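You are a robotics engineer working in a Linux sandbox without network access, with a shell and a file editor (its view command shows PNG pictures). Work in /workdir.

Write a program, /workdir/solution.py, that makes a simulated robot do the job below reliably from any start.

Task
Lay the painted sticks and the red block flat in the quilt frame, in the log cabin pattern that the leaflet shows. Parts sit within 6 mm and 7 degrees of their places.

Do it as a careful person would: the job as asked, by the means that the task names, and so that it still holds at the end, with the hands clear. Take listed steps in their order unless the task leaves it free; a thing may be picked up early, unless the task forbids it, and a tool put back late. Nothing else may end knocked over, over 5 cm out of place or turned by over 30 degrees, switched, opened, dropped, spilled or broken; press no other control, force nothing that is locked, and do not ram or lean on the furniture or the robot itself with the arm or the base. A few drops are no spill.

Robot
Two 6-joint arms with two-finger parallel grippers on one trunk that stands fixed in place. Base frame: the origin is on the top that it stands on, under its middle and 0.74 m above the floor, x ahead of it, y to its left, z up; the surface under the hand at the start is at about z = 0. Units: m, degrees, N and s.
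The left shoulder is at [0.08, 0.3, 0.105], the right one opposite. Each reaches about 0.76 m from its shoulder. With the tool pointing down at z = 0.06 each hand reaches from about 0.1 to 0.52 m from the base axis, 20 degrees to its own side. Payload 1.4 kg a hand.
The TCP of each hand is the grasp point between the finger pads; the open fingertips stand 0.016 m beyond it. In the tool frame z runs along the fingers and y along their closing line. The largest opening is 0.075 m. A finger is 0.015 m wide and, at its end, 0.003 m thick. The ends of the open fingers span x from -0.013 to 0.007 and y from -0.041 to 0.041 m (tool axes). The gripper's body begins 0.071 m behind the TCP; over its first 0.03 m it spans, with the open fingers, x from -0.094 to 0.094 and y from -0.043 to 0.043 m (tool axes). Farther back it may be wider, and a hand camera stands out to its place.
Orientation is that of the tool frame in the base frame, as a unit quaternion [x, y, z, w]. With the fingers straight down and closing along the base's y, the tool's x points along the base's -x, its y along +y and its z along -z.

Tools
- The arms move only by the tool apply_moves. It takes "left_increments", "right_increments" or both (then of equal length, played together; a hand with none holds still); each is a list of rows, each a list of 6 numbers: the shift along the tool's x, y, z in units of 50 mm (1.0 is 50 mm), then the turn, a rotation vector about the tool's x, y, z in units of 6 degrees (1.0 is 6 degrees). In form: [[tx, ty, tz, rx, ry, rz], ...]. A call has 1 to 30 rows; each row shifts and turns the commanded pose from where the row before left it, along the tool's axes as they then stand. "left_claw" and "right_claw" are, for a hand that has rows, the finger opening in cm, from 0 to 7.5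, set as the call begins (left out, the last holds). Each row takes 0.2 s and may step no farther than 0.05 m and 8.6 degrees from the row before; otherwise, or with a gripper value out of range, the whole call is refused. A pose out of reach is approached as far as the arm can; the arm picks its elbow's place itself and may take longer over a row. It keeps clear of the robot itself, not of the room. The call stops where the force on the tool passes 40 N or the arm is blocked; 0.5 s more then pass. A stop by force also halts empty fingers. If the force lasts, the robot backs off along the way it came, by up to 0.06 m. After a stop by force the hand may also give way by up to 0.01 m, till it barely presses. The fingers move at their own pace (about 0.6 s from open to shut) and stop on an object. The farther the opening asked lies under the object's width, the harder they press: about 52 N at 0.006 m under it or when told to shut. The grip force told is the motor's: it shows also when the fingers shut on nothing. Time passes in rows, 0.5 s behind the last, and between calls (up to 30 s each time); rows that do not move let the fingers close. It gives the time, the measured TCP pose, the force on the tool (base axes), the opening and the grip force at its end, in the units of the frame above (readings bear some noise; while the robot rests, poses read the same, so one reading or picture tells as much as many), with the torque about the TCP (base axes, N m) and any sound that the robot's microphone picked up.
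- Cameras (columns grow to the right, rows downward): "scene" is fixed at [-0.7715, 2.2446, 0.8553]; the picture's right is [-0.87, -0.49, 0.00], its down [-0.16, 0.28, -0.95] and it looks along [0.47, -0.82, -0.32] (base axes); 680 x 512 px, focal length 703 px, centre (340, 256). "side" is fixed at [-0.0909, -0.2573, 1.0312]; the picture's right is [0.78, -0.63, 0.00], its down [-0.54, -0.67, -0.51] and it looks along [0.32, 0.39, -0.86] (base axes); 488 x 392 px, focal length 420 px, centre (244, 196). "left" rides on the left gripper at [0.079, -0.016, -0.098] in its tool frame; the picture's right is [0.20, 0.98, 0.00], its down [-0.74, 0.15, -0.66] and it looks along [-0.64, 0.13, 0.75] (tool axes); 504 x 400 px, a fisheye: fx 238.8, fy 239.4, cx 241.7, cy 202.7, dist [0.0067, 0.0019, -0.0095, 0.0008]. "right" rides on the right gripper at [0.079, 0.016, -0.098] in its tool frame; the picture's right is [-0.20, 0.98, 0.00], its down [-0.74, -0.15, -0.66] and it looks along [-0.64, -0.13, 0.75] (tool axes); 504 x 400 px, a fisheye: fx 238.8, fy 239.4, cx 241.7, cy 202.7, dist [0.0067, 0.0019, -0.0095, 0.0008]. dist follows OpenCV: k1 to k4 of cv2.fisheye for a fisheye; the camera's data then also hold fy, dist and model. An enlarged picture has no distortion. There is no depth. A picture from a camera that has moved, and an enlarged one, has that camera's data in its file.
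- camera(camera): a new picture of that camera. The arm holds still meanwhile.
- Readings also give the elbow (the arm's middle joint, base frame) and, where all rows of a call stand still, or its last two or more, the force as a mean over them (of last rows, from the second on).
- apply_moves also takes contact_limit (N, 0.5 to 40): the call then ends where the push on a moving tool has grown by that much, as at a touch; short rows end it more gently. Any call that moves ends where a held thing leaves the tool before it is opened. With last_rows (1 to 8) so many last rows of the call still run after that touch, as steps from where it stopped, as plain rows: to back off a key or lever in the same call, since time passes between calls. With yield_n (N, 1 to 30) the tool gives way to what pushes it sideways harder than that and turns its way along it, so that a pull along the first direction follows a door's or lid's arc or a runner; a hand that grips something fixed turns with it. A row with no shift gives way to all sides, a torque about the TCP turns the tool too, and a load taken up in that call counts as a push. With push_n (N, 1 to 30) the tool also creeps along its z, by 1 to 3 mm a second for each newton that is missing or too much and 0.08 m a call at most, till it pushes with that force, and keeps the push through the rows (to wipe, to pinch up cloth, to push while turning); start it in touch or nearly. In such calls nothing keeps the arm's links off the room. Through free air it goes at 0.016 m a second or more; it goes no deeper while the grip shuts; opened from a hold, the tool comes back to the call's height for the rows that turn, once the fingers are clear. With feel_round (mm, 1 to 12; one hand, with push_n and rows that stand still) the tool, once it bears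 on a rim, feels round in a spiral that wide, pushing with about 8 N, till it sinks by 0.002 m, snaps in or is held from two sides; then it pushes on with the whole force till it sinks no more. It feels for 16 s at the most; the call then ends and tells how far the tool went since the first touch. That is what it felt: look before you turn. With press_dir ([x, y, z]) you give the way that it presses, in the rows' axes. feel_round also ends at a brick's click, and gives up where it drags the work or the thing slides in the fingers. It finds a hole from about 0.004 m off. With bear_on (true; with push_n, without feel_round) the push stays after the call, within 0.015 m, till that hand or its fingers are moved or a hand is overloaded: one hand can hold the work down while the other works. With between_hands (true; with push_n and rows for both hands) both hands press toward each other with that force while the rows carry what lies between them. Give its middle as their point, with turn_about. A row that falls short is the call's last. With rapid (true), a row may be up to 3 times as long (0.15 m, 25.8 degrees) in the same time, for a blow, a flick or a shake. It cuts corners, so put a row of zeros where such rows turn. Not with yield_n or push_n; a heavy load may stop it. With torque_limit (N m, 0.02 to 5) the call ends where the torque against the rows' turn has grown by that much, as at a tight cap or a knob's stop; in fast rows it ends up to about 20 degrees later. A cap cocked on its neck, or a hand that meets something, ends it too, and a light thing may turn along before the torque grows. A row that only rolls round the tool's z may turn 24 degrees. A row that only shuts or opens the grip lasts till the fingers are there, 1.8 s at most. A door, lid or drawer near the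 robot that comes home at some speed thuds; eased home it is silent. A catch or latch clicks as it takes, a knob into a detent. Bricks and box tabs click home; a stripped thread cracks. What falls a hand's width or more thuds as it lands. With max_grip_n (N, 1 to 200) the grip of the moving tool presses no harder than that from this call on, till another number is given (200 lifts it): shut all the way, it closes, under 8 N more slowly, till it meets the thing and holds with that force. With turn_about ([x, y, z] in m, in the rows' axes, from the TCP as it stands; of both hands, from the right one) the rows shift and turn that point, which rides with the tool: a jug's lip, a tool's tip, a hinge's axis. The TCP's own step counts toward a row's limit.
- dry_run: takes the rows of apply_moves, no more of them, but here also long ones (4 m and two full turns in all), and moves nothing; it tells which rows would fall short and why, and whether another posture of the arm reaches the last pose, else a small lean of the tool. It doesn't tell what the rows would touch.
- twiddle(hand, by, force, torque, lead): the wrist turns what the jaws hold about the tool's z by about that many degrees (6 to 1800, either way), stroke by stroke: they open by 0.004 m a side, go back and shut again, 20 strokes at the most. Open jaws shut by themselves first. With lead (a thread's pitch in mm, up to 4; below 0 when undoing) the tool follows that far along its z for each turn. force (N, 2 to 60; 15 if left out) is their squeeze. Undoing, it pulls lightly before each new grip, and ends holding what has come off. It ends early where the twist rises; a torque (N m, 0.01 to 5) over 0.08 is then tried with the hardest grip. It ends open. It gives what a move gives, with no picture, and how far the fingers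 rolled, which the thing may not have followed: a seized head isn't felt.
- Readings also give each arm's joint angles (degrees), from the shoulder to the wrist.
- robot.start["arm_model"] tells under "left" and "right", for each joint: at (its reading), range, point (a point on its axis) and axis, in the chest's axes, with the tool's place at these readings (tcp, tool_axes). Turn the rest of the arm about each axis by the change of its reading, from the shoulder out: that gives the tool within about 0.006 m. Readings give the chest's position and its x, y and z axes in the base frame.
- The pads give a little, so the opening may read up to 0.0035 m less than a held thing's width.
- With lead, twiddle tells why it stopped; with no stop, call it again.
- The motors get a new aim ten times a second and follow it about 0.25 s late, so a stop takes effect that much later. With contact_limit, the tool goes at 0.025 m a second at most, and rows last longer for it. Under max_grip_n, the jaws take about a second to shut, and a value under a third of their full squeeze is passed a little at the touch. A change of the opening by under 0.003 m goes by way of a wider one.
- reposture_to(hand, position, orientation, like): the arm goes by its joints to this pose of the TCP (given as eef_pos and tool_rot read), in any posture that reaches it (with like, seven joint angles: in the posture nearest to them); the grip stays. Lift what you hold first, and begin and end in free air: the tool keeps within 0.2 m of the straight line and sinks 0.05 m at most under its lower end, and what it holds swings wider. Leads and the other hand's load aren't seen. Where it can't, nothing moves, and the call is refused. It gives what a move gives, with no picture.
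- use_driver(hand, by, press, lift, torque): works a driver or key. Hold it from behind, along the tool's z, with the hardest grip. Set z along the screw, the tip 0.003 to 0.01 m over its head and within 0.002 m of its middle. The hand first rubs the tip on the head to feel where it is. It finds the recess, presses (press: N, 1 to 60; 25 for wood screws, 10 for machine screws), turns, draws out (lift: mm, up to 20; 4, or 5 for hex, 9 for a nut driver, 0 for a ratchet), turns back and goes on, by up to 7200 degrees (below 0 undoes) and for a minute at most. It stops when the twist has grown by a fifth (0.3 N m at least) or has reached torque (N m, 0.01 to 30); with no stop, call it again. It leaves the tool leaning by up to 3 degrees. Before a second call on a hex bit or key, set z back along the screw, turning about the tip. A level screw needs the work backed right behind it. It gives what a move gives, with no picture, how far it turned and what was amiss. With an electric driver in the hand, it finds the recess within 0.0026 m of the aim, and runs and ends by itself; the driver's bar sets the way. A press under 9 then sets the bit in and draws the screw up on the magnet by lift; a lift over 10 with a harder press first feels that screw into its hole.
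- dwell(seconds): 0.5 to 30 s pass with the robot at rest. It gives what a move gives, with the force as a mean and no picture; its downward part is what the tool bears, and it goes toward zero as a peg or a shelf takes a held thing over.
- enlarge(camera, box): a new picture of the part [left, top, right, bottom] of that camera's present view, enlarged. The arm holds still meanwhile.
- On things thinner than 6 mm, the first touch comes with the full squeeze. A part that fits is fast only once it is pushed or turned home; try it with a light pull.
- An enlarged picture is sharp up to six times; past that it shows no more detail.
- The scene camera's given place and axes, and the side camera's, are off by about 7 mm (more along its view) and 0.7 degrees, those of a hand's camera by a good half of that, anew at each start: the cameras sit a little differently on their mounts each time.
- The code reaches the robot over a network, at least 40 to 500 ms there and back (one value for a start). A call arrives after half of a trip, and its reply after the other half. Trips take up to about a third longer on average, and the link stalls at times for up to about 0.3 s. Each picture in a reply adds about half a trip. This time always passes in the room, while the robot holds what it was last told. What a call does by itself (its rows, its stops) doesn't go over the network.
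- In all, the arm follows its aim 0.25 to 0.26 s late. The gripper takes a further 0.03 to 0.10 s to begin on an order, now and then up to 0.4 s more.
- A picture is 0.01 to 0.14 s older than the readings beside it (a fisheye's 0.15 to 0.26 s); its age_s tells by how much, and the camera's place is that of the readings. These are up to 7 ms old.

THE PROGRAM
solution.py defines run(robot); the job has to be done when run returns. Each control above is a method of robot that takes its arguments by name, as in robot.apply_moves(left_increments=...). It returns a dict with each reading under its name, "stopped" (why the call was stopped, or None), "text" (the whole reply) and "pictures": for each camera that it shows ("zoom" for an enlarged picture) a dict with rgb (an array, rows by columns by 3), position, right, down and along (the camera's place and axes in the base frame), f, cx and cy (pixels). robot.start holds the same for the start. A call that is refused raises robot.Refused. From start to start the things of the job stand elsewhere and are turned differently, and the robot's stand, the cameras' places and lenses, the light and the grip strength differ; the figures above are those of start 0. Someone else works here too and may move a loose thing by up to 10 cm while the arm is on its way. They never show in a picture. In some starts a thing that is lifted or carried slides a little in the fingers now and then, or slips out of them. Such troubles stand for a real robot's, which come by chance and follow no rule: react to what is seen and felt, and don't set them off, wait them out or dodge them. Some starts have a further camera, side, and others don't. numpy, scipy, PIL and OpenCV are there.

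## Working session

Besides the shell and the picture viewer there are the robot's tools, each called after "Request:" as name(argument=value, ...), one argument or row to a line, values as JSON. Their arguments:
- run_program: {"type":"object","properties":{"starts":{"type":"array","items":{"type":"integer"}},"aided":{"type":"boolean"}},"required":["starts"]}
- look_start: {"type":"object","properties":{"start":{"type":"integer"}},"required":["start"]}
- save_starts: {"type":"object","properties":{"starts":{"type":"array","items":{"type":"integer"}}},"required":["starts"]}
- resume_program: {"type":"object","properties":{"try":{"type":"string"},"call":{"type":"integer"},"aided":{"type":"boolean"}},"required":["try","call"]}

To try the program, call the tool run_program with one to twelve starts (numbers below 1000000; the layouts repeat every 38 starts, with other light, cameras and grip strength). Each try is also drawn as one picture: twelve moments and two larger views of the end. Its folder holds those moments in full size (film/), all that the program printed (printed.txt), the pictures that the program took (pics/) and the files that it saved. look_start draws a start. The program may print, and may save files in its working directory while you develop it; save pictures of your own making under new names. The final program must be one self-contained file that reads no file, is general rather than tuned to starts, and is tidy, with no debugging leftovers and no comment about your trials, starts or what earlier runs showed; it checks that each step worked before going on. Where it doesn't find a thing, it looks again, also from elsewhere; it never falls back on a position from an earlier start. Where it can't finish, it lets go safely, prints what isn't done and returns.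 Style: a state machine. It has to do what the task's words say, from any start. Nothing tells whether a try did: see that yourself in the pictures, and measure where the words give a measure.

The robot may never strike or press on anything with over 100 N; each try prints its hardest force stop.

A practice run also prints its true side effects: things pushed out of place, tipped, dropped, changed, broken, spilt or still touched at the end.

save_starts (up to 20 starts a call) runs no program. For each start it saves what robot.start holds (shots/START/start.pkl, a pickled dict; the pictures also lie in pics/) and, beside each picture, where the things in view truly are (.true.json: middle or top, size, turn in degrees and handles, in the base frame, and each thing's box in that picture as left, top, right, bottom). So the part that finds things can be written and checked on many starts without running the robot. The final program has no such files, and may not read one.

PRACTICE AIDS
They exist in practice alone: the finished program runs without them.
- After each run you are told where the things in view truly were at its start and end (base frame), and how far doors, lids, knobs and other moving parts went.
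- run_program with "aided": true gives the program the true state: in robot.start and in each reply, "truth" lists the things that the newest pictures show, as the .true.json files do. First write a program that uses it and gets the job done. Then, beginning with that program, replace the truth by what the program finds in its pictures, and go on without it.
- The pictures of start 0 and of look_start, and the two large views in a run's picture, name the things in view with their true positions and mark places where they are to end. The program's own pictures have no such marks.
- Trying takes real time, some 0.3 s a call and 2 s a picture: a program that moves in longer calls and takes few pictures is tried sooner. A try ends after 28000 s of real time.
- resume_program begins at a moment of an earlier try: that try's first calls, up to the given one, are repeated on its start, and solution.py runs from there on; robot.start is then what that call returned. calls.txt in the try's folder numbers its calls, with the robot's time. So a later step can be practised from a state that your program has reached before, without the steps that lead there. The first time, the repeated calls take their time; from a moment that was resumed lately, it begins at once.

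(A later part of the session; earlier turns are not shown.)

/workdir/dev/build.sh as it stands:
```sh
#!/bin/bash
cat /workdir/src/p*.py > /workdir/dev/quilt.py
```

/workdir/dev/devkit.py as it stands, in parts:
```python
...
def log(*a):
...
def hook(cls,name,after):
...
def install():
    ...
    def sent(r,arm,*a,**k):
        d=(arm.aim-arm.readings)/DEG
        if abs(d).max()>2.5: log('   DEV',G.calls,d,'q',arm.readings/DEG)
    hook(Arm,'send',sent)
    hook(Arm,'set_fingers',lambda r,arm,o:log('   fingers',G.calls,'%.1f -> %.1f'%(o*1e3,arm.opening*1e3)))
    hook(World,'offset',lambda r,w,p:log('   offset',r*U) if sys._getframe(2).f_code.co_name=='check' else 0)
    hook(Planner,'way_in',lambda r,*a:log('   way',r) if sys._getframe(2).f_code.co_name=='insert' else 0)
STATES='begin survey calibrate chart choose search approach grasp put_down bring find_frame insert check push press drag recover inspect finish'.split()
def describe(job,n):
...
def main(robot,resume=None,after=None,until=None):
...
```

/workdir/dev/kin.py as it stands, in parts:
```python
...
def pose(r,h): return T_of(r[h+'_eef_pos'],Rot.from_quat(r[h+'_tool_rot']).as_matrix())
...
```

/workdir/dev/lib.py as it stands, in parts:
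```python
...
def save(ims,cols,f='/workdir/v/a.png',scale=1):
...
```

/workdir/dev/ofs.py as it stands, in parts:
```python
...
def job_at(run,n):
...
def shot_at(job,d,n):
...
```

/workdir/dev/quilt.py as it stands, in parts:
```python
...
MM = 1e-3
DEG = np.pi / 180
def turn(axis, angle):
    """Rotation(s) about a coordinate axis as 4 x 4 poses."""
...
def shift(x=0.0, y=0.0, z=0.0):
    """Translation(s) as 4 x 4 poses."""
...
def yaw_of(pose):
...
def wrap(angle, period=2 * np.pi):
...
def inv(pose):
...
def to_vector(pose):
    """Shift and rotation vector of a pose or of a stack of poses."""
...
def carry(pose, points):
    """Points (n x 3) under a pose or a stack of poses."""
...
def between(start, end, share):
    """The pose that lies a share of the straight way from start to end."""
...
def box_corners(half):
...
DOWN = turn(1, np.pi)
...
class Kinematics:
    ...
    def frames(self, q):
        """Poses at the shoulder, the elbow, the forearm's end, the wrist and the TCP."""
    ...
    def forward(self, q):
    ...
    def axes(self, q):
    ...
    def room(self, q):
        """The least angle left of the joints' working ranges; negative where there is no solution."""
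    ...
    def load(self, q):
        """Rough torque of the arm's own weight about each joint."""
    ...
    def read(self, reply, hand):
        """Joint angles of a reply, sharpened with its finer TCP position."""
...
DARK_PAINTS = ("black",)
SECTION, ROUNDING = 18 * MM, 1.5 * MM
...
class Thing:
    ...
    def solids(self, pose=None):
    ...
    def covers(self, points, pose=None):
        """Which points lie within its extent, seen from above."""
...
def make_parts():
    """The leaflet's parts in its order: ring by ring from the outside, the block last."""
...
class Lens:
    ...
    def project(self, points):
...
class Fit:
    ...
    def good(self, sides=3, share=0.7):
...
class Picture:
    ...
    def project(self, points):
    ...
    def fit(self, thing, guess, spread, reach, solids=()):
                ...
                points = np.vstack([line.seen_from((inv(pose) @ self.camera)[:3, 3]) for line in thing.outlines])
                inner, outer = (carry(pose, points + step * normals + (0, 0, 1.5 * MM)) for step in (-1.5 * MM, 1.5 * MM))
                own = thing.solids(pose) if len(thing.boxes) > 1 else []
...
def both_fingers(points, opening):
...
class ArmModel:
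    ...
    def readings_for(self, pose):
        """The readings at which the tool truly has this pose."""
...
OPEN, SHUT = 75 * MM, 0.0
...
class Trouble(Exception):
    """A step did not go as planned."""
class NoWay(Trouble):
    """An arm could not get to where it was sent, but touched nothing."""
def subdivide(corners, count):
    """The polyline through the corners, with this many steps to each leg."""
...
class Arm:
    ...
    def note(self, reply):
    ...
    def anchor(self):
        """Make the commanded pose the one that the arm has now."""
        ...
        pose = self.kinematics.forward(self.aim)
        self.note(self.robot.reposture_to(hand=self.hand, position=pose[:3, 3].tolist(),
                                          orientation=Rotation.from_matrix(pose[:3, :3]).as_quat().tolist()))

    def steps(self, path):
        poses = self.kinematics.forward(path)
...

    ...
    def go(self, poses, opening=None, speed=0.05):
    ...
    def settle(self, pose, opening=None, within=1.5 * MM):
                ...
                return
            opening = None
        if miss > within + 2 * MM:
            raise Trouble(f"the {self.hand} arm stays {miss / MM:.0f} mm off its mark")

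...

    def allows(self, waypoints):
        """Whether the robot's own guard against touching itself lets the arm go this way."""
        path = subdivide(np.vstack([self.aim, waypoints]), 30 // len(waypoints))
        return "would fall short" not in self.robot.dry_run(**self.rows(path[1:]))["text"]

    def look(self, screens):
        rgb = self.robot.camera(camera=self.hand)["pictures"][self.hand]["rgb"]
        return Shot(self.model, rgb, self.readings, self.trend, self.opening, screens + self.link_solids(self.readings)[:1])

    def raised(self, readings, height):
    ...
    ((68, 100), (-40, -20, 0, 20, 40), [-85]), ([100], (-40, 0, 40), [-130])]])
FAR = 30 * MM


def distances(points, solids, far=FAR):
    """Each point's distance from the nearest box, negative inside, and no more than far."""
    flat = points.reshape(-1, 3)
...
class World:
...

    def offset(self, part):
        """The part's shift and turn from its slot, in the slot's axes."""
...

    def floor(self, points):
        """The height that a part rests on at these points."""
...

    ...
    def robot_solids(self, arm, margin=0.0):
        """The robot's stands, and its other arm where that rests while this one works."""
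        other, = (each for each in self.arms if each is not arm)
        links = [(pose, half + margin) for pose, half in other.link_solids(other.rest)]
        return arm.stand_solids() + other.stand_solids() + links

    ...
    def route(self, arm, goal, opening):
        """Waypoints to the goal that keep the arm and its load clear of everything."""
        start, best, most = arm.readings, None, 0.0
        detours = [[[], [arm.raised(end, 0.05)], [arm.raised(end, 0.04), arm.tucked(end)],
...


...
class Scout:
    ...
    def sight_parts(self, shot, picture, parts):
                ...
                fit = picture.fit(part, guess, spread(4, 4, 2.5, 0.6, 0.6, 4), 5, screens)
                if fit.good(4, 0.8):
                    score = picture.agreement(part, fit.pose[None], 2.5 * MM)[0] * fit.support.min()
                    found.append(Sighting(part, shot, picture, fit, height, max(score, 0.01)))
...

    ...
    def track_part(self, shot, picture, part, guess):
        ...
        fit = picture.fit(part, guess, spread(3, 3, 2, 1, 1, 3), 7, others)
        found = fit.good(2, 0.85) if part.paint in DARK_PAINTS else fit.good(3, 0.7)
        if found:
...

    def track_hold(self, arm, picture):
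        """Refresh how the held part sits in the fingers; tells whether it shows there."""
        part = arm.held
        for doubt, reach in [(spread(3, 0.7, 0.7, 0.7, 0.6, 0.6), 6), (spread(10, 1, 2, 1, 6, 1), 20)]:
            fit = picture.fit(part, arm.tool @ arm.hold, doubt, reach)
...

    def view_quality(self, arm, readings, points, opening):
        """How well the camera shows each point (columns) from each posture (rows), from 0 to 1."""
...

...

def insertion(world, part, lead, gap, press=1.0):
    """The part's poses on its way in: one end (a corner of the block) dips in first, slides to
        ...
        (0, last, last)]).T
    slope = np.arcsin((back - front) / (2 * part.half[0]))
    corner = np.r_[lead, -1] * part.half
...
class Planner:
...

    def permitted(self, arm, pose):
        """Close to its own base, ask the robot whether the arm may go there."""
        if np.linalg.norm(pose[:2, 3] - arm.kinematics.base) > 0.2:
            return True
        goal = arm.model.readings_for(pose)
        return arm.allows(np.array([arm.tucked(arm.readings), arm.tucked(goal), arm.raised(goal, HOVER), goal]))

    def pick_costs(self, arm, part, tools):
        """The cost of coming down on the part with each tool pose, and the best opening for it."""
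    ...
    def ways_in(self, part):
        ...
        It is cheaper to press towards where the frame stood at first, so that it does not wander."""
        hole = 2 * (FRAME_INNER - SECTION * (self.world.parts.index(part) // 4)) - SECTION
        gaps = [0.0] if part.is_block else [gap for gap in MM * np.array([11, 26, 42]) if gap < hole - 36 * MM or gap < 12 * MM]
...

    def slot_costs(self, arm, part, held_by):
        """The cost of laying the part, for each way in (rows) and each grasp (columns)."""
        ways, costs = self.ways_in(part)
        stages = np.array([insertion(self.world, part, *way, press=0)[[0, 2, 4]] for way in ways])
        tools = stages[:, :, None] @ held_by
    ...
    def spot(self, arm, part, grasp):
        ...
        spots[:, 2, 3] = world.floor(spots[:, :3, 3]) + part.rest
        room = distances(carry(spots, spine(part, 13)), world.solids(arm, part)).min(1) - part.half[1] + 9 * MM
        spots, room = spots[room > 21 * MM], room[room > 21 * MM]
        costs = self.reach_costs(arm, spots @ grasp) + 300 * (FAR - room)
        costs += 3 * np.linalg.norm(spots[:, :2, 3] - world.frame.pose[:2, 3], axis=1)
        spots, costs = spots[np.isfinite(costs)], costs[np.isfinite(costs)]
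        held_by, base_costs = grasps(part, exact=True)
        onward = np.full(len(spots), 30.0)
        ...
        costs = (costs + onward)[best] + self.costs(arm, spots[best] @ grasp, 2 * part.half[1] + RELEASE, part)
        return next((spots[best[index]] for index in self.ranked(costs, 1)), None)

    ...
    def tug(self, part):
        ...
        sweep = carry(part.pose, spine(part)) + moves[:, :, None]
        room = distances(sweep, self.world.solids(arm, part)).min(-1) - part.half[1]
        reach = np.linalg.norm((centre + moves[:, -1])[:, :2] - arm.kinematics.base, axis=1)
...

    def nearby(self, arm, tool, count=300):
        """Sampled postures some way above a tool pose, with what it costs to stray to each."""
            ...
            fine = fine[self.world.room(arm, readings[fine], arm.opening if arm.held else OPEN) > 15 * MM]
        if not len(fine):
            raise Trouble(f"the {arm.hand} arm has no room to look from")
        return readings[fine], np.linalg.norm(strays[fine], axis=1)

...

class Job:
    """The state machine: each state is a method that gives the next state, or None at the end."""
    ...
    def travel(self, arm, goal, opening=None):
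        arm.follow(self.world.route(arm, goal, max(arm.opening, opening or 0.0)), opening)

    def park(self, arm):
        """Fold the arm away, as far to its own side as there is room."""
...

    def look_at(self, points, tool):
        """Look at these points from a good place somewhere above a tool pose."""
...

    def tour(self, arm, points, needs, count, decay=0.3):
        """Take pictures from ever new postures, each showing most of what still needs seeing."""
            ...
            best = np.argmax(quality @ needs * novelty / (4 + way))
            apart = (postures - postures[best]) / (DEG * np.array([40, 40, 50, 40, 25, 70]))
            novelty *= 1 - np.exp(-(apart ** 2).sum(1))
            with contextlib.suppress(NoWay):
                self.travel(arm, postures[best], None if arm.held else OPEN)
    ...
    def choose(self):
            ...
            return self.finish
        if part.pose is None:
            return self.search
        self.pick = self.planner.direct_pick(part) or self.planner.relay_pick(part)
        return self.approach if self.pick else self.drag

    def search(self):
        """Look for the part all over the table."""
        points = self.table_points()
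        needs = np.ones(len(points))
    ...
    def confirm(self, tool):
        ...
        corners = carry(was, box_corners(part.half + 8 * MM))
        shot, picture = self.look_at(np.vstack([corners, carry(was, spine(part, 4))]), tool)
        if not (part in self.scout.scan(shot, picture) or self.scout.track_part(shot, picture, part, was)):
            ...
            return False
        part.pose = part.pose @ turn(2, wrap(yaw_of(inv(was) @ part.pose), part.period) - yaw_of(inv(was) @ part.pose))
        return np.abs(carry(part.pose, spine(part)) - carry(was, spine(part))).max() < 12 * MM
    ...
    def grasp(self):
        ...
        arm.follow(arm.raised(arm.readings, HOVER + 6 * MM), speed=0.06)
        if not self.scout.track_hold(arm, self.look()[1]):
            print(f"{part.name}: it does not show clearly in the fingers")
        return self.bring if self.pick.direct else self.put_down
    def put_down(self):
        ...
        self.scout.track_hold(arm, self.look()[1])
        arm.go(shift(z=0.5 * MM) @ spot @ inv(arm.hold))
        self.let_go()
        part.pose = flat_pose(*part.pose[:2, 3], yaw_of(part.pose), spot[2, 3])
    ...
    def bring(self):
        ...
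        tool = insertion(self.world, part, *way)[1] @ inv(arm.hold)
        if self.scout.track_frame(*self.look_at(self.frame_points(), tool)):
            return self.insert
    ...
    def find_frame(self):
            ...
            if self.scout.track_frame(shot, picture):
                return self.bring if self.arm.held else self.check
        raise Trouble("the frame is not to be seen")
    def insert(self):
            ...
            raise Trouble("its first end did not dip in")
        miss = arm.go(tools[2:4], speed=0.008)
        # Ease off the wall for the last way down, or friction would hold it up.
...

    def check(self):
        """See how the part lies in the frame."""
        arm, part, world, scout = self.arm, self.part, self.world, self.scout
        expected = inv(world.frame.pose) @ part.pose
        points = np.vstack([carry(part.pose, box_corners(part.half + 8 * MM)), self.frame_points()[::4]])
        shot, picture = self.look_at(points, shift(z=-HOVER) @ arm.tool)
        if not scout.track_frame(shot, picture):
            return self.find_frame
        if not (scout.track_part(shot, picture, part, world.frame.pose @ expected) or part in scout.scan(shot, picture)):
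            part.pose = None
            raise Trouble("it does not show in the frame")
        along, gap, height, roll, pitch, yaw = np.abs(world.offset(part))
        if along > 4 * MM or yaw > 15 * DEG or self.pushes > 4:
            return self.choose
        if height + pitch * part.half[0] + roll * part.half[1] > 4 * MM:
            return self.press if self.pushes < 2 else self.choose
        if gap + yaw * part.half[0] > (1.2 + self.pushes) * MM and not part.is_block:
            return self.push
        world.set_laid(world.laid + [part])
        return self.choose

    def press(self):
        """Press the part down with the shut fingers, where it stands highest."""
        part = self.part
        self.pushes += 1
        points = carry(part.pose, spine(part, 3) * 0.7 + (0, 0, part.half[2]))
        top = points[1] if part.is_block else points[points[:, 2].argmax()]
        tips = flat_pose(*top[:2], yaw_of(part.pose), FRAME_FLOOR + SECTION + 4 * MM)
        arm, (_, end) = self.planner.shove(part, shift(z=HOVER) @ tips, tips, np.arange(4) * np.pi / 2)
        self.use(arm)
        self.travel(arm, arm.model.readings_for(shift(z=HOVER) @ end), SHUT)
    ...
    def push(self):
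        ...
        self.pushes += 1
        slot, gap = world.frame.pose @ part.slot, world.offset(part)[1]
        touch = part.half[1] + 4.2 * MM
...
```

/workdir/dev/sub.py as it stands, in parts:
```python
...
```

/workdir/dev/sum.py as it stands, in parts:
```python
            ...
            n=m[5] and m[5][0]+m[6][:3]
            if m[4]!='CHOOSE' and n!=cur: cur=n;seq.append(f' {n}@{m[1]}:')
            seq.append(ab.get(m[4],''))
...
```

```bash
cd /workdir/dev; cat > t32.py <<'E'
from t26 import *
from scipy.optimize import differential_evolution
G=pickle.load(open('../runs/017_start9/guard.pkl','rb'))
w=setup(9);A={a.hand:a for a in w.arms}
rows=[]
for h,q,t in G:
    a=A[h];k=a.kinematics;F=k.frames(q);T=F[-1]
    r=np.linalg.norm(T[:2,3]-k.base)
    rows.append((h,q,T,F,r,'short' in t))
far=[x for x in rows if x[4]>.2 and abs(x[1][0])>50*DEG];near=[x for x in rows if x[4]<=.2 and abs(x[1][0])<60*DEG]
print(len(far),sum(x[5] for x in far),len(near),sum(x[5] for x in near))
def pts(x):
    _,e,f,wr,T=x[3]
    return np.vstack([carry(T,HAND_SKIN),carry(T,both_fingers(FINGER_SKIN[::4],OPEN).reshape(-1,3)),(np.array([f[:3,3],wr[:3,3],(e[:3,3]+f[:3,3])/2])[:,None]+np.vstack([np.eye(3),-np.eye(3)])*.04).reshape(-1,3)])
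P=np.array([pts(x) for x in far]);Y=np.array([x[5] for x in far])
def dist(v):
    x0,x1,hy,h,lean,px,pr=v
    S=[(shift((x0+x1)/2,0,0),np.array([(x1-x0)/2,hy,h])),(shift(px,0,.1)@turn(1,-lean)@shift(z=.3),np.array([pr,pr,.3]))]
    return distances(P,S,.06).min(1)
def cost(v):
    d=dist(v)/.004;return np.mean(np.where(Y,2,1)*np.logaddexp(0,np.where(Y,d,-d)))
r=differential_evolution(cost,[(-.1,-.05),(0,.12),(.02,.12),(.03,.4),(0,.7),(-.05,.05),(.01,.1)],maxiter=25,popsize=8,seed=0,polish=False)
d=dist(r.x);print(r.x*1e3,r.fun,'blocked: max d',np.sort(d[Y])[-12:]*1e3,'free: min d',np.sort(d[~Y])[:25]*1e3)
print('near',[(int(x[4]*1e3),int(x[2][2,3]*1e3),int(x[1][5]/DEG),'X' if x[5] else '.') for x in sorted(near,key=lambda x:x[4])])
E
python t32.py
```

```text
457 165 78 35
[-51.73  44.77  60.    95.55 313.49 -22.78  21.9 ] 0.28500455575676586 blocked: max d [-1.79 -1.75 -0.1   0.44  1.12  2.95  3.61  5.35  6.61 17.2  18.21 19.9 ] free: min d [-18.02 -17.84 -15.86 -12.5  -12.03 -11.65 -10.18  -8.61  -8.33  -8.26  -6.96  -6.59  -5.94  -5.9   -5.26  -4.43  -4.14  -3.71  -3.4   -3.26  -3.04  -2.41  -1.98  -1.92  -1.83]
near [(70, 53, 7, 'X'), (74, 48, -23, '.'), (74, 49, 43, 'X'), (76, 31, 29, 'X'), (76, 33, -14, 'X'), (83, 47, -42, 'X'), (87, 40, 25, 'X'), (89, 46, -43, 'X'), (90, 37, -65, 'X'), (93, 48, -3, 'X'), (99, 89, -51, 'X'), (103, 98, 11, 'X'), (104, 57, 27, 'X'), (106, 38, -49, 'X'), (108, 45, -42, '.'), (112, 42, -92, 'X'), (113, 40, -15, 'X'), (113, 24, -55, 'X'), (114, 37, -7, 'X'), (114, 41, -39, 'X'), (117, 49, -3, 'X'), (118, 25, 30, 'X'), (118, 52, 59, 'X'), (119, 63, -72, 'X'), (123, 30, 59, 'X'), (123, 35, 1, 'X'), (124, 42, 84, 'X'), (125, 61, 72, '.'), (125, 115, -46, '.'), (126, 41, 49, 'X'), (127, 28, 33, 'X'), (129, 40, -7, 'X'), (130, 26, 47, 'X'),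 (131, 56, 62, 'X'), (136, 40, 31, '.'), (138, 35, -7, 'X'), (138, 31, 27, '.'), (140, 75, -50, '.'), (141, 91, 94, '.'), (145, 53, 5, 'X'), (145, 67, 5, '.'), (149, 168, 2, '.'), (149, 28, -34, '.'), (150, 143, 55, '.'), (153, 59, -35, 'X'), (155, 27, -52, '.'), (159, 54, -54, '.'), (161, 20, -24, 'X'), (162, 266, -48, '.'), (165, 25, 52, '.'), (165, 27, -67, '.'), (168, 26, 54, '.'), (171, 67, 49, '.'), (173, 23, 3, 'X'), (173, 28, -85, '.'), (174, 29, 28, '.'), (175, 50, 48, '.'), (176, 253, -44, '.'), (176, 20, -77, '.'), (178, 27, -20, '.'), (179, 40, 66, '.'), (180, 29, -72, '.'), (182, 108, 2, '.'), (183, 184, -54, '.'), (183, 32, 2, '.'), (184, 221, 9, '.'), (188, 63, 92, '.'), (189, 166, 15, '.'), (189, 99, 10, '.'), (190, 37, -41, '.'), (190, 115, -1, '.'), (194, 33, -91, '.'), (195, 58, -53, '.'), (196, 53, 72, '.'), (196, 236, -6, '.'), (197, 129, 40, '.'), (198, 84, 84, '.'), (199, 55, 69, '.')]
```

```bash
cd /workdir/dev; python - <<'E'
s=open('t32.py').read()
s=s.replace("""    x0,x1,hy,h,lean,px,pr=v
    S=[(shift((x0+x1)/2,0,0),np.array([(x1-x0)/2,hy,h])),""","""    x0,x1,hy,h,lean,px,pr=v
    S=[(shift(x0)@turn(2,k*np.pi/3),np.array([x1,x1*.577,h])) for k in range(3)]+[""").replace("[(-.1,-.05),(0,.12)","[(-.04,.02),(0.03,.12)").replace("print('near'","#")
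exec(s)
for v in ([0,.054,0,.1,.32,-.012,.03],[-.005,.06,0,.11,.32,-.01,.04]):
    d=dist(v);print((d[Y]>.005).sum(),(d[Y]>.021).sum(),(d[~Y]<.005).sum())
from ofs import *
job,d=job_at('016_start9',240);arm,sh,p=shot_at(job,d,243);I=sh.rgb.copy();I=cv2.resize(I,None,fx=2,fy=2)
job,d=job_at('016_start9',332);arm,sh2,p2=shot_at(job,d,334);J=cv2.resize(sh2.rgb,None,fx=2,fy=2)
a=np.linspace(0,6.28,50)
for pic,im in((p,I),(p2,J)):
  for z in (0,.04):
    for u in pic.project(np.c_[-.005+.05*np.cos(a),.05*np.sin(a),0*a+z]): cv2.circle(im,(int(u[0]*2),int(u[1]*2)),2,(255,0,0) if z else (0,255,0),-1)
save([I[:500,:700],J[150:650,:700]],2)
E
```

```text
457 165 78 35
[-28.2   74.41  86.07  92.04 167.44 -26.19  20.55] 0.26362438878395317 blocked: max d [-1.53 -1.23 -0.84 -0.71 -0.68  0.15  0.79  1.2   1.36  4.46 21.11 27.12] free: min d [-25.37 -15.79 -12.48 -12.36 -11.61 -10.35 -10.32  -9.27  -7.16  -6.97  -6.71  -6.7   -5.75  -5.59  -5.41  -4.76  -4.63  -4.29  -3.99  -3.37  -3.17  -3.08  -2.97  -2.9   -1.75]
4 1 56
2 1 78
```

View /workdir/v/a.png

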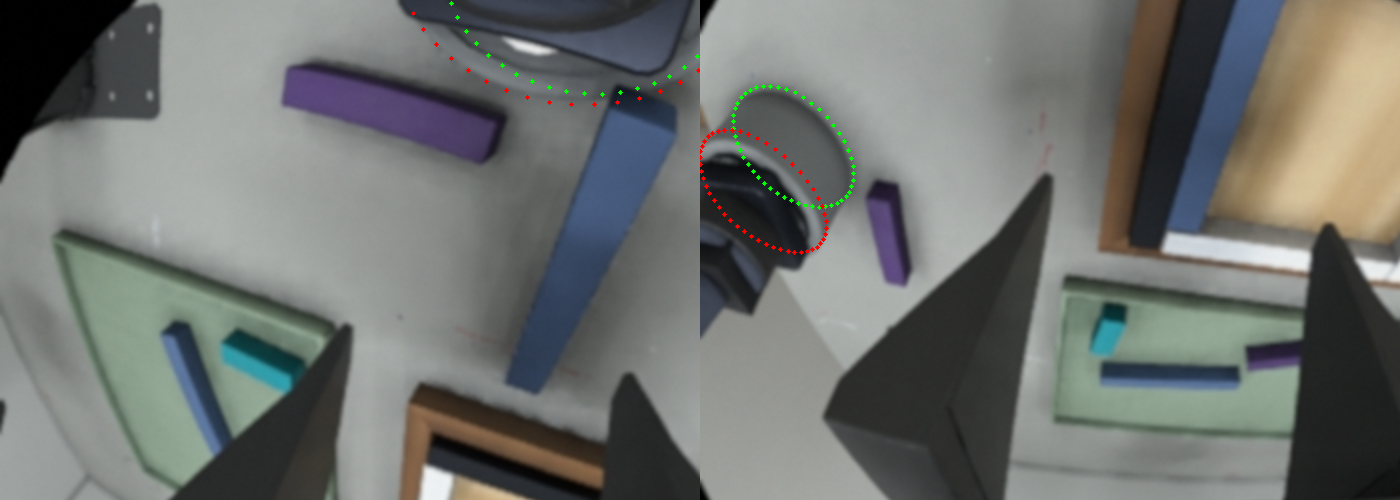

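```bash
cd /workdir/dev; python - <<'E'
from sub import *
sub('70','FAR = 30 * MM\n','''FAR = 30 * MM
# The foot of the robot's trunk, and the mast that leans back from it.
TRUNK = [(turn(2, k * np.pi / 3), MM * np.array([54, 31, 100])) for k in range(3)] + [
    (shift(-0.012, 0, 0.1) @ turn(1, -18 * DEG) @ shift(z=0.3), np.array([0.03, 0.03, 0.3]))]
''')
sub('70','''"""The robot's stands, and''','''"""The robot's trunk and stands, and''')
sub('70','return arm.stand_solids() + other.stand_solids() + links','return TRUNK + arm.stand_solids() + other.stand_solids() + links')
between('70',"        start, best, most = ",None,'''        start, tight = arm.readings, []
        detours = [[[], [arm.raised(end, 0.05)], [arm.raised(end, 0.04), arm.tucked(end)],
                    [arm.raised(end, 0.015), arm.tucked(end)],
                    [arm.raised(end, 0.03), arm.tucked(end), arm.tucked(end * (0.6, 1, 1, 1, 1, 0))]]
                   for end in (start, goal)]
        for first, last in sorted(itertools.product(range(5), repeat=2), key=sum):
            waypoints = np.array(detours[0][first] + detours[1][last][::-1] + [goal])
            path = subdivide(np.vstack([start, waypoints]), 14)
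            gaps = self.room(arm, path, opening)
            tips = arm.model.tool(path)[:, :3, 3]
            ends = [gaps[k] - 2 * MM + 0.15 * np.linalg.norm(tips - tips[k], axis=1) for k in (0, -1)]
            lack = (np.min(ends + [np.full(len(path), 16 * MM)], 0) - gaps).max()
            if lack <= 0 and arm.allows(waypoints):
                return waypoints
            if 0 < lack < 12 * MM:
                tight.append((lack, waypoints))
        for _, waypoints in sorted(tight, key=lambda way: way[0]):
            if arm.allows(waypoints):
                return waypoints
        raise NoWay(f"the {arm.hand} arm has no free way")


''')
between('60','    def allows(','    def look(','''    def allows(self, waypoints):
        """Whether the robot's own guard against touching itself lets the arm go this way."""
        path = subdivide(np.vstack([self.aim, waypoints]), 30 // len(waypoints))
        places = self.kinematics.forward(path)[:, None, :2, 3]
        if np.linalg.norm(places - [(0, 0), self.kinematics.base], axis=-1).min() > 0.19:
            return True
        return "would fall short" not in self.robot.dry_run(**self.rows(path[1:]))["text"]

''')
between('80','    def permitted(','    def pick_costs','''    def permitted(self, arm, pose):
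        """Whether the robot lets the arm come down to this pose."""
        goal = arm.model.readings_for(pose)
        above = [arm.tucked(end * (0.6, 1, 1, 1, 1, 1)) for end in (arm.readings, goal)]
        return arm.allows(np.array([*above, arm.raised(goal, HOVER), goal]))

''')
sub('60','''    def steps(self, path):''','''    def resync(self):
        """In free air, anchor the arm if it rests farther from its aim than friction accounts for."""
        lead = self.aim - self.readings
        if np.abs(lead - np.clip(lead, *self.LAG)).max() > 0.5 * DEG:
            self.anchor()

    def steps(self, path):''')
sub('60','''            opening = None
        if miss''','''            opening = None
            self.resync()
        if miss''')
sub('60','''        self.note(self.robot.reposture_to(hand=self.hand, position=pose[:3, 3].tolist(),
                                          orientation=Rotation.from_matrix(pose[:3, :3]).as_quat().tolist()))
''','''        with contextlib.suppress(self.robot.Refused):
            self.note(self.robot.reposture_to(hand=self.hand, position=pose[:3, 3].tolist(),
                                              orientation=Rotation.from_matrix(pose[:3, :3]).as_quat().tolist()))
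''')
sub('90','''opening or 0.0)), opening)
''','''opening or 0.0)), opening)
        arm.resync()
''')
sub('40','points + step * normals + (0, 0, 1.5 * MM))','points + step * normals + (0, 0, 3 * MM))')
between('75','''        part = arm.held
        for doubt''','''    def view_quality''','''        guess = arm.tool @ arm.hold
        fit = picture.fit(arm.held, guess, spread(3, 0.7, 0.7, 0.7, 0.6, 0.6), 6)
        if not fit.good(3, 0.85):
            slid = picture.fit(arm.held, guess, spread(10, 1, 2, 1, 6, 1), 20)
            if slid.good(3, 0.75) and slid.support.sum() > fit.support.sum() + 0.45:
                fit = slid
        if fit.good(2, 0.65):
            arm.hold = inv(arm.tool) @ fit.pose
        return fit.good(2, 0.65)

''')
sub('75','fit.good(2, 0.85) if part.paint in DARK_PAINTS else fit.good(3, 0.7)','fit.good(3, 0.7) or fit.good(2, 0.85) and part.paint in DARK_PAINTS')
sub('75','''                if fit.good(4, 0.8):
''','''                if any(laid.covers(fit.pose[:3, 3], world.frame.pose @ laid.slot) for laid in world.laid):
                    continue
                if fit.good(4, 0.8) or fit.good(3, 0.7) and world.in_lane(part, fit.pose):
''')
between('70','    def offset(','    def floor(','''    def offset(self, part, pose):
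        """A pose's shift and turn from the part's slot, in the slot's axes."""
        offset = inv(self.frame.pose @ part.slot) @ pose
        return to_vector(offset @ turn(2, wrap(yaw_of(offset), part.period) - yaw_of(offset)))

    def in_lane(self, part, pose):
        """Whether the part is the next one, and lies so that pushing and pressing will get it home."""
        along, gap, height, _, _, yaw = self.offset(part, pose)
        return (part is self.loose()[0] and abs(along) < 4 * MM and abs(yaw) < 12 * DEG and height < 14 * MM
                and -4 * MM < gap < self.leeway(part) + 4 * MM)

    def leeway(self, part):
        """How far from its wall a part can lie, with all parts before it in their slots."""
        ring, side = divmod(self.parts.index(part), 4)
        return 0.0 if part.is_block else (9 - 2 * ring - side // 2) * SECTION

''')
between('80','''        hole = 2 *''','''    def slot_costs''','''        gaps = [gap for gap in MM * np.array([11, 26, 42]) if gap < self.world.leeway(part) - 20 * MM] or [0.0]
        ways = list(itertools.product(itertools.product((-1, 1), (-1, 1) if part.is_block else (0,)), gaps))
        astray = (inv(self.world.frame.pose @ part.slot) @ self.world.frame_home @ part.slot)[:2, 3]
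        return ways, np.array([60 * gap + 0.5 * (np.dot(lead, astray) < -5 * MM) for lead, gap in ways])

''')
between('80','def insertion(','    slope = np.arcsin','''def insertion(world, part, lead, gap):
    """The part's poses on its way in: it hovers, one end (a corner of the block) dips in, slides
    to its wall, the other end dips in, and it goes down."""
    near, far = ledges(part, lead)
    over = far + 3.5 * MM + 0.04 * part.half[0]
    last = 8.5 * MM if part.is_block else -1 * MM
    advance, front, back = np.array([
        (-3.6 * MM, near + 10 * MM, over + 14 * MM), (-3.6 * MM, near - 4 * MM, over), (0, near - 4 * MM, over),
        (0, near - 5.5 * MM, far - 5.5 * MM), (0, last, last)]).T
''')
sub('80',", *way, press=0)",", *way)")
between('90','''        miss = arm.go(tools[2:4]''','''        scout.track_hold(arm, self.look()[1])
        ends''','''        # Feel for the wall. Stay pressed to it while the other end dips, then ease off, or friction holds it up.
        lead = (world.frame.pose @ part.slot)[:3, :2] * way[0]
        reach = np.abs(way[0]) * 4.5 * MM
        for _ in range(2):
            miss = lead.T @ arm.go(shift(*lead @ reach) @ tools[2], speed=0.012)
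            wall = reach + miss
            free = (miss > -1.8 * MM) & (reach > 0)
            if not free.any():
                break
            reach = reach + 3 * MM * free
        arm.go(shift(*lead @ (wall + 2 * MM)) @ tools[2:4], speed=0.012)
        arm.go(shift(*lead @ (wall - 0.8 * MM)) @ tools[4], speed=0.015)
''')
between('90','''    def look_at(''','''    def tour(''','''    def looks_at(self, points, tool, count):
        """Look at these points from good places above a tool pose, a different one each time."""
        arm = self.arm
        postures, strays = self.planner.nearby(arm, tool)
        quality = self.scout.view_quality(arm, postures, points, arm.opening if arm.held else OPEN)
        costs = 12 * (quality == 0).mean(1) - 5 * quality.mean(1) + 0.3 * strays
        for _ in range(count):
            best, = self.planner.ranked(costs, 1)[0]
            costs += 3 * likeness_of(postures, postures[best], 0.35)
            with contextlib.suppress(NoWay):
                self.travel(arm, postures[best], None if arm.held else OPEN)
            yield self.look()

''')
sub('90','''            apart = (postures - postures[best]) / (DEG * np.array([40, 40, 50, 40, 25, 70]))
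            novelty *= 1 - np.exp(-(apart ** 2).sum(1))
''','''            novelty *= 1 - likeness_of(postures, postures[best], 1.0)
''')
sub('90','class Job:','''def likeness_of(postures, posture, scale):
    """How much alike the views from these postures are to that from one of them, from 0 to 1."""
    return np.exp(-(((postures - posture) / (scale * DEG * np.array([40, 40, 50, 40, 25, 70]))) ** 2).sum(1))


class Job:''')
between('90','''        shot, picture = self.look_at(np.vstack([corners''','''        part.pose = part.pose @''','''        if not any(part in self.scout.scan(shot, picture) or self.scout.track_part(shot, picture, part, was)
                   for shot, picture in self.looks_at(np.vstack([corners, carry(was, spine(part, 4))]), tool, 2)):
            self.scout.doubt(part)
            return False
''')
sub('90','''        if self.scout.track_frame(*self.look_at(self.frame_points(), tool)):''','''        if any(self.scout.track_frame(*view) for view in self.looks_at(self.frame_points(), tool, 2)):''')
sub('90','''        if part.pose is None:
            return self.search
        self.pick''','''        if part.pose is None:
            return self.search
        return self.check if world.in_lane(part, part.pose) else self.plan

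    def plan(self):
        """Find a way to take the part."""
        part, self.pushes = self.part, 0
        self.pick''')
between('90','''    def check(self)''','''    def press(self)''','''    def check(self):
        """See how the part lies in the frame."""
        part, world, scout = self.part, self.world, self.scout
        expected = inv(world.frame.pose) @ part.pose
        points = np.vstack([carry(part.pose, box_corners(part.half + 8 * MM)), self.frame_points()[::4]])
        arm, tool = self.planner.over(part.pose, self.arm)
        self.use(arm)
        framed = False
        for shot, picture in self.looks_at(points, tool, 3):
            if scout.track_frame(shot, picture):
                framed = True
                if scout.track_part(shot, picture, part, world.frame.pose @ expected) or part in scout.scan(shot, picture):
                    break
        else:
            part.pose, part.sightings = None, []
            if not framed:
                return self.find_frame
            raise Trouble("it does not show in the frame")
        part.sightings = []
        _, gap, height, roll, pitch, yaw = world.offset(part, part.pose)
        if not world.in_lane(part, part.pose) or self.pushes > 4:
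            return self.plan
        if height + abs(pitch) * part.half[0] + abs(roll) * part.half[1] > 4 * MM:
            return self.press if self.pushes < 2 else self.plan
        if gap + abs(yaw) * part.half[0] > (2 + self.pushes) * MM and not part.is_block:
            return self.push
        world.set_laid(world.laid + [part])
        return self.choose

''')
sub('90','world.offset(part)[1]','world.offset(part, part.pose)[1]')
sub('90','return self.bring if self.arm.held else self.check','return self.bring if self.arm.held else self.choose')
sub('80','''    def nearby(self''','''    def over(self, pose, current):
        """An arm (the current one if it is handy) and a tool pose that points at a place."""
        options = []
        for arm in self.world.arms:
            x, y = pose[:2, 3] - arm.kinematics.base
            tools = shift(*pose[:3, 3]) @ turn(2, np.arctan2(y, x)) @ turn(1, DEG * np.arange(30, -46, -15)) @ DOWN
            costs = self.costs(arm, shift(z=2 * HOVER) @ tools, OPEN) + 3 * (1 + tools[:, 2, 2]) + 2 * (arm is not current)
            options.append((costs.min(), arm, tools[costs.argmin()]))
        return min(options, key=lambda option: option[0])[1:]

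    def nearby(self''')
sub('80','''        if not len(fine):
            raise Trouble''','''        if len(fine) < 5:
            return (outlooks := self.outlooks(arm)), np.zeros(len(outlooks))
        if not len(fine):
            raise Trouble''')
between('80','''        if not len(fine):
            raise Trouble''','''        return readings[fine], np''','')
sub('80','''        costs += 3 * np.linalg.norm(spots[:, :2, 3] - world.frame.pose[:2, 3], axis=1)
''','''        costs += 3 * np.linalg.norm(spots[:, :2, 3] - world.frame.pose[:2, 3], axis=1)
        costs += 40 * np.maximum(0.19 - np.linalg.norm(spots[:, :2, 3], axis=1), 0)
''')
sub('80','''        return next((spots[best[index]] for index in self.ranked(costs, 1)), None)''','''        return next((spot for index in self.ranked(costs, 30)[::3]
                     if self.permitted(arm, (spot := spots[best[index]]) @ grasp)), None)''')
sub('90','''        arm.go(shift(z=0.5 * MM) @ spot @ inv(arm.hold))
''','''        if arm.go(shift(z=0.5 * MM) @ spot @ inv(arm.hold))[2] > 6 * MM:
            raise Trouble("it came down on something")
''')
sub('dev/devkit.py',"hook(World,'offset',lambda r,w,p:","hook(Arm,'anchor',lambda r,arm:log('   anchor',G.calls,sys._getframe(2).f_code.co_name))\n    hook(World,'offset',lambda r,w,p,q:")
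sub('dev/devkit.py',"STATES='begin","STATES='plan locate nudge begin")
sub('dev/devkit.py',"if abs(d).max()>2.5: log","if abs(d).max()>2.5 or abs(d-np.clip(d,*(arm.LAG/DEG))).max()>.5 and arm.tool[2,3]>.045: log")
sub('dev/sum.py',"if m[4]!='CHOOSE' and","if m[4]!='CHOOSE' and")
E
./build.sh; python -c "
import quilt
w=quilt.World.__new__(quilt.World);w.parts=quilt.make_parts();print([round(w.leeway(p)*1e3) for p in w.parts])"; python t26.py 7 9 0
```

```text
[162, 162, 144, 144, 126, 126, 108, 108, 90, 90, 72, 72, 54, 54, 36, 36, 0]
7 25s 2 2 r50 . r39 r23 . . . r26 . . r39 r13 l54 . Xrred55
9 16s 2 2 . . r35 . . . r38 . l38 . . . l42 r16 .
0 8s 2 2 . . . r26 . Xsbei70 . . . . . . . Xsyel74 Xrred66
```

```bash
cd /workdir/dev; cat > t33.py <<'E'
from t26 import *
w=setup(7);P=Planner(w)
for a in w.arms: a.link_solids=lambda q:[]
w.set_laid(w.parts[:16]);p=w.parts[16];a=w.arms[0]
hb,bc=grasps(p,False);c=P.pick_costs(a,p,p.pose@hb)[0]+bc;print(np.sort(c)[:10],np.isfinite(c).sum())
T=p.pose@hb;q=a.model.readings_for(T);print((a.kinematics.room(q)>0).sum())
ok=a.kinematics.room(q)>0
print(np.sort(w.clearance(a,q[ok],.05))[-10:]*1e3,w.leaflet.pose[:3,3],p.pose[:3,3])
E
python t33.py
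```

```text
[1.26 1.53 1.55 1.57 2.13 2.15 2.16 2.38 2.39 2.42] 149
754
[6.62 6.62 7.   7.   7.   7.   7.   7.   7.   7.  ] [ 0.54 -0.12  0.  ] [0.61 0.2  0.01]
```

```bash
cd /workdir/dev; python - <<'E'
from sub import *
sub('80',"room = distances(carry(spots, spine(part, 13)), world.solids(arm, part)).min(1) - part.half[1] + 9 * MM\n        spots, room = spots[room > 21 * MM], room[room > 21 * MM]",
"room = distances(carry(spots, spine(part, 13)), world.solids(arm, part), FAR + part.half[1]).min(1) - part.half[1]\n        spots, room = spots[room > 12 * MM], room[room > 12 * MM]")
sub('80',"+ 300 * (FAR - room)","+ 300 * np.maximum(21 * MM - room, 0)")
sub('80',"room = distances(sweep, self.world.solids(arm, part)).min(-1)","room = distances(sweep, self.world.solids(arm, part), 21 * MM + part.half[1]).min(-1)")
E
./build.sh; cd ..; cat > dev/sol_dev.py <<'E'
import sys
sys.path.insert(0,'/workdir/dev')
import devkit
def run(robot):
    devkit.main(robot,until=lambda job,n:job.troubles>8 or job.rounds>9)
E
cp dev/sol_dev.py solution.py
```

```text
(no output)
```

Request:
run_program(
  starts=[0,7,9,12],
  aided=true,
)

```text
start 0: the program ran to its end; ended at 1140 s after 593 calls; force stops 0; side effects: bq is still touched; picture: runs/018_start0/film.png
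truly, at the start (base frame, m): quilt frame middle [0.278, 0.299, 0.01], turned 15.0 degrees; red block middle [0.662, 0.561, 0.009], turned -133.0 degrees; short yellow stick middle [0.645, 0.752, 0.009], turned 139.0 degrees; long yellow stick middle [0.462, 0.353, 0.009], turned 122.0 degrees; short teal stick middle [0.152, -0.077, 0.009], turned 176.0 degrees; long teal stick middle [0.494, 0.282, 0.009], turned 160.0 degrees; short pink stick middle [0.281, 0.514, 0.014], turned 106.0 degrees; long pink stick middle [0.114, 0.531, 0.009], turned 40.0 degrees; short purple stick middle [0.239, -0.082, 0.014], turned 33.0 degrees; long purple stick middle [0.367, -0.149, 0.009], turned -176.0 degrees; short beige stick middle [0.507, 0.845, 0.009], turned -14.0 degrees; long beige stick middle [0.441, 0.529, 0.014], turned -33.0 degrees; short blue stick middle [0.122, 0.043, 0.009], turned -106.0 degrees; long blue stick middle [0.41, -0.07, 0.014], turned 0.0 degrees; short white stick middle [0.29, 0.685, 0.014], turned 0.0 degrees; long white stick middle [0.277, 0.619, 0.014], turned 175.0 degrees
truly, at the end (base frame, m): quilt frame middle [0.278, 0.299, 0.01], turned 15.0 degrees; red block middle [0.662, 0.561, 0.009], turned -133.0 degrees; short yellow stick middle [0.645, 0.752, 0.009], turned 139.0 degrees; long yellow stick middle [0.462, 0.353, 0.009], turned 122.0 degrees; short teal stick middle [0.152, -0.077, 0.009], turned 176.0 degrees; long teal stick middle [0.494, 0.282, 0.009], turned 160.0 degrees; short pink stick middle [0.281, 0.514, 0.014], turned 106.0 degrees; long pink stick middle [0.114, 0.531, 0.009], turned 40.0 degrees; short purple stick middle [0.279, 0.334, 0.051], turned -166.0 degrees; long purple stick middle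 [0.233, 0.289, 0.02], turned 104.0 degrees; short beige stick middle [0.294, 0.239, 0.02], turned -164.0 degrees; long beige stick middle [0.341, 0.307, 0.02], turned -75.0 degrees; short blue stick middle [0.271, 0.364, 0.02], turned 15.0 degrees; long blue stick middle [0.216, 0.283, 0.02], turned -75.0 degrees; short white stick middle [0.298, 0.22, 0.02], turned 15.0 degrees; long white stick middle [0.359, 0.311, 0.02], turned 105.0 degrees
short beige stick: the left arm stays 4 mm off its mark
short purple stick: the frame does not show below it
short purple stick: the frame does not show below it
short purple stick: the frame does not show below it
short purple stick: the frame does not show below it
short purple stick: the frame does not show below it
short purple stick: the frame does not show below it
short purple stick: the frame does not show below it

start 7: the program ran to its end; ended at 1336 s after 695 calls; force stops 0; side effects: bq is still touched; picture: runs/018_start7/film.png
truly, at the start (base frame, m): quilt frame middle [0.33, -0.121, 0.01], turned -95.0 degrees; red block middle [0.606, 0.2, 0.009], turned -41.0 degrees; short yellow stick middle [0.114, 0.026, 0.009], turned 31.0 degrees; long yellow stick middle [0.603, 0.297, 0.009], turned 118.0 degrees; short teal stick middle [0.176, -0.355, 0.009], turned -88.0 degrees; long teal stick middle [0.446, -0.32, 0.014], turned 0.0 degrees; short pink stick middle [0.392, 0.388, 0.009], turned -6.0 degrees; long pink stick middle [0.308, 0.029, 0.009], turned -6.0 degrees; short purple stick middle [0.263, -0.47, 0.014], turned 0.0 degrees; long purple stick middle [0.333, -0.327, 0.014], turned 0.0 degrees; short beige stick middle [0.258, 0.176, 0.014], turned 71.0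 degrees; long beige stick middle [0.419, 0.135, 0.014], turned 0.0 degrees; short blue stick middle [0.281, -0.37, 0.014], turned 0.0 degrees; long blue stick middle [0.41, -0.47, 0.014], turned 0.0 degrees; short white stick middle [0.29, 0.285, 0.014], turned 0.0 degrees; long white stick middle [0.495, -0.057, 0.009], turned -101.0 degrees
truly, at the end (base frame, m): quilt frame middle [0.33, -0.121, 0.01], turned -95.0 degrees; red block middle [0.606, 0.2, 0.009], turned -41.0 degrees; short yellow stick middle [0.114, 0.026, 0.009], turned 31.0 degrees; long yellow stick middle [0.603, 0.297, 0.009], turned 118.0 degrees; short teal stick middle [0.176, -0.355, 0.009], turned -88.0 degrees; long teal stick middle [0.328, -0.123, 0.052], turned -95.0 degrees; short pink stick middle [0.325, -0.167, 0.02], turned 175.0 degrees; long pink stick middle [0.374, -0.133, 0.02], turned -95.0 degrees; short purple stick middle [0.343, -0.075, 0.02], turned 175.0 degrees; long purple stick middle [0.284, -0.117, 0.02], turned -95.0 degrees; short beige stick middle [0.326, -0.184, 0.02], turned -5.0 degrees; long beige stick middle [0.393, -0.135, 0.02], turned 85.0 degrees; short blue stick middle [0.345, -0.057, 0.02], turned 175.0 degrees; long blue stick middle [0.266, -0.116, 0.02], turned -95.0 degrees; short white stick middle [0.323, -0.202, 0.02], turned -5.0 degrees; long white stick middle [0.411, -0.137, 0.02], turned -95.0 degrees
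short black stick: it did not go down
short blue stick: the left arm stays 6 mm off its mark
short beige stick: the right arm stays 5 mm off its mark
short beige stick: the right arm stays 5 mm off its mark
long pink stick: the frame does not show below it
long teal stick: the frame does not show below it
long teal stick: the frame does not show below it
long teal stick: the frame does not show below it
long teal stick: the frame does not show below it

start 9: the program ran to its end; ended at 1820 s after 783 calls; force stops 0; side effects: bq is still touched; picture: runs/018_start9/film.png
truly, at the start (base frame, m): quilt frame middle [0.313, 0.086, 0.01], turned -88.0 degrees; red block middle [0.397, 0.475, 0.014], turned 88.0 degrees; short yellow stick middle [0.197, 0.226, 0.009], turned -16.0 degrees; long yellow stick middle [0.45, 0.461, 0.014], turned 75.0 degrees; short teal stick middle [0.23, -0.122, 0.014], turned -95.0 degrees; long teal stick middle [0.479, 0.01, 0.009], turned -16.0 degrees; short pink stick middle [0.232, 0.303, 0.014], turned 90.0 degrees; long pink stick middle [0.263, 0.624, 0.009], turned 56.0 degrees; short purple stick middle [0.071, -0.056, 0.009], turned 85.0 degrees; long purple stick middle [0.399, -0.122, 0.014], turned 24.0 degrees; short beige stick middle [0.272, 0.435, 0.014], turned 0.0 degrees; long beige stick middle [0.388, 0.302, 0.014], turned 152.0 degrees; short blue stick middle [0.295, -0.192, 0.014], turned -171.0 degrees; long blue stick middle [0.411, -0.293, 0.014], turned 0.0 degrees; short white stick middle [0.29, 0.485, 0.014], turned 0.0 degrees; long white stick middle [0.377, 0.378, 0.014], turned -177.0 degrees
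truly, at the end (base frame, m): quilt frame middle [0.313, 0.086, 0.01], turned -88.0 degrees; red block middle [0.397, 0.475, 0.014], turned 88.0 degrees; short yellow stick middle [0.197, 0.226, 0.009], turned -16.0 degrees; long yellow stick middle [0.329, 0.077, 0.052], turned 92.0 degrees; short teal stick middle [0.32, 0.115, 0.02], turned 0.0 degrees; long teal stick middle [0.285, 0.084, 0.02], turned 92.0 degrees; short pink stick middle [0.314, 0.04, 0.02], turned 2.0 degrees; long pink stick middle [0.358, 0.081, 0.02], turned 92.0 degrees; short purple stick middle [0.32, 0.133, 0.02], turned -178.0 degrees; long purple stick middle [0.267, 0.084, 0.02], turned -88.0 degrees; short beige stick middle [0.315, 0.022, 0.02], turned 2.0 degrees; long beige stick middle [0.376, 0.081, 0.02], turned 92.0 degrees; short blue stick middle [0.32, 0.151, 0.02], turned 2.0 degrees; long blue stick middle [0.25, 0.084, 0.02], turned -88.0 degrees; short white stick middle [0.316, 0.005, 0.02], turned 2.0 degrees; long white stick middle [0.395, 0.08, 0.02], turned -88.0 degrees
long teal stick: it does not show clearly in the fingers
long teal stick: the frame does not show below it
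long teal stick: the right arm stays 3 mm off its mark
long teal stick: the frame does not show below it
short teal stick: it does not show clearly in the fingers
long yellow stick: it does not show clearly in the fingers
long yellow stick: it does not show clearly in the fingers
long yellow stick: the frame does not show below it
long yellow stick: the frame does not show below it
long yellow stick: the frame does not show below it
long yellow stick: the frame does not show below it
long yellow stick: the frame does not show below it
long yellow stick: the frame does not show below it

start 12: the program ran to its end; ended at 1269 s after 704 calls; force stops 0; side effects: bq is still touched; picture: runs/018_start12/film.png
truly, at the start (base frame, m): quilt frame middle [0.278, 0.277, 0.01], turned 4.0 degrees; red block middle [0.399, 0.637, 0.014], turned -160.0 degrees; short yellow stick middle [0.118, 0.381, 0.009], turned 57.0 degrees; long yellow stick middle [0.32, 0.684, 0.014], turned -133.0 degrees; short teal stick middle [0.119, 0.142, 0.009], turned -160.0 degrees; long teal stick middle [0.52, 0.028, 0.009], turned -92.0 degrees; short pink stick middle [0.601, 0.591, 0.009], turned -51.0 degrees; long pink stick middle [0.668, 0.711, 0.009], turned 91.0 degrees; short purple stick middle [0.269, -0.041, 0.014], turned 93.0 degrees; long purple stick middle [0.428, 0.03, 0.014], turned 0.0 degrees; short beige stick middle [0.272, 0.635, 0.014], turned 0.0 degrees; long beige stick middle [0.419, 0.535, 0.014], turned 0.0 degrees; short blue stick middle [0.144, -0.077, 0.009], turned 96.0 degrees; long blue stick middle [0.41, -0.07, 0.014], turned 0.0 degrees; short white stick middle [0.118, 0.549, 0.009], turned 102.0 degrees;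 long white stick middle [0.453, 0.638, 0.014], turned -86.0 degrees
truly, at the end (base frame, m): quilt frame middle [0.278, 0.277, 0.01], turned 4.0 degrees; red block middle [0.399, 0.637, 0.014], turned -160.0 degrees; short yellow stick middle [0.118, 0.381, 0.009], turned 57.0 degrees; long yellow stick middle [0.32, 0.684, 0.014], turned -133.0 degrees; short teal stick middle [0.119, 0.142, 0.009], turned -160.0 degrees; long teal stick middle [0.52, 0.028, 0.009], turned -92.0 degrees; short pink stick middle [0.283, 0.256, 0.055], turned -176.0 degrees; long pink stick middle [0.324, 0.271, 0.02], turned 93.0 degrees; short purple stick middle [0.283, 0.324, 0.02], turned -176.0 degrees; long purple stick middle [0.232, 0.274, 0.02], turned -86.0 degrees; short beige stick middle [0.282, 0.213, 0.02], turned 4.0 degrees; long beige stick middle [0.342, 0.273, 0.02], turned 93.0 degrees; short blue stick middle [0.283, 0.342, 0.02], turned -176.0 degrees; long blue stick middle [0.214, 0.274, 0.02], turned -86.0 degrees; short white stick middle [0.284, 0.196, 0.02], turned 4.0 degrees; long white stick middle [0.36, 0.274, 0.02], turned -86.0 degrees
long black stick: the fingers came down on something
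long white stick: the frame does not show below it
long blue stick: the left arm stays 4 mm off its mark
long pink stick: the fingers came down on something
short pink stick: the frame does not show below it
short pink stick: the frame does not show below it
short pink stick: the frame does not show below it
short pink stick: it does not show clearly in the fingers
short pink stick: the frame does not show below it
short pink stick: the frame does not show below it
```

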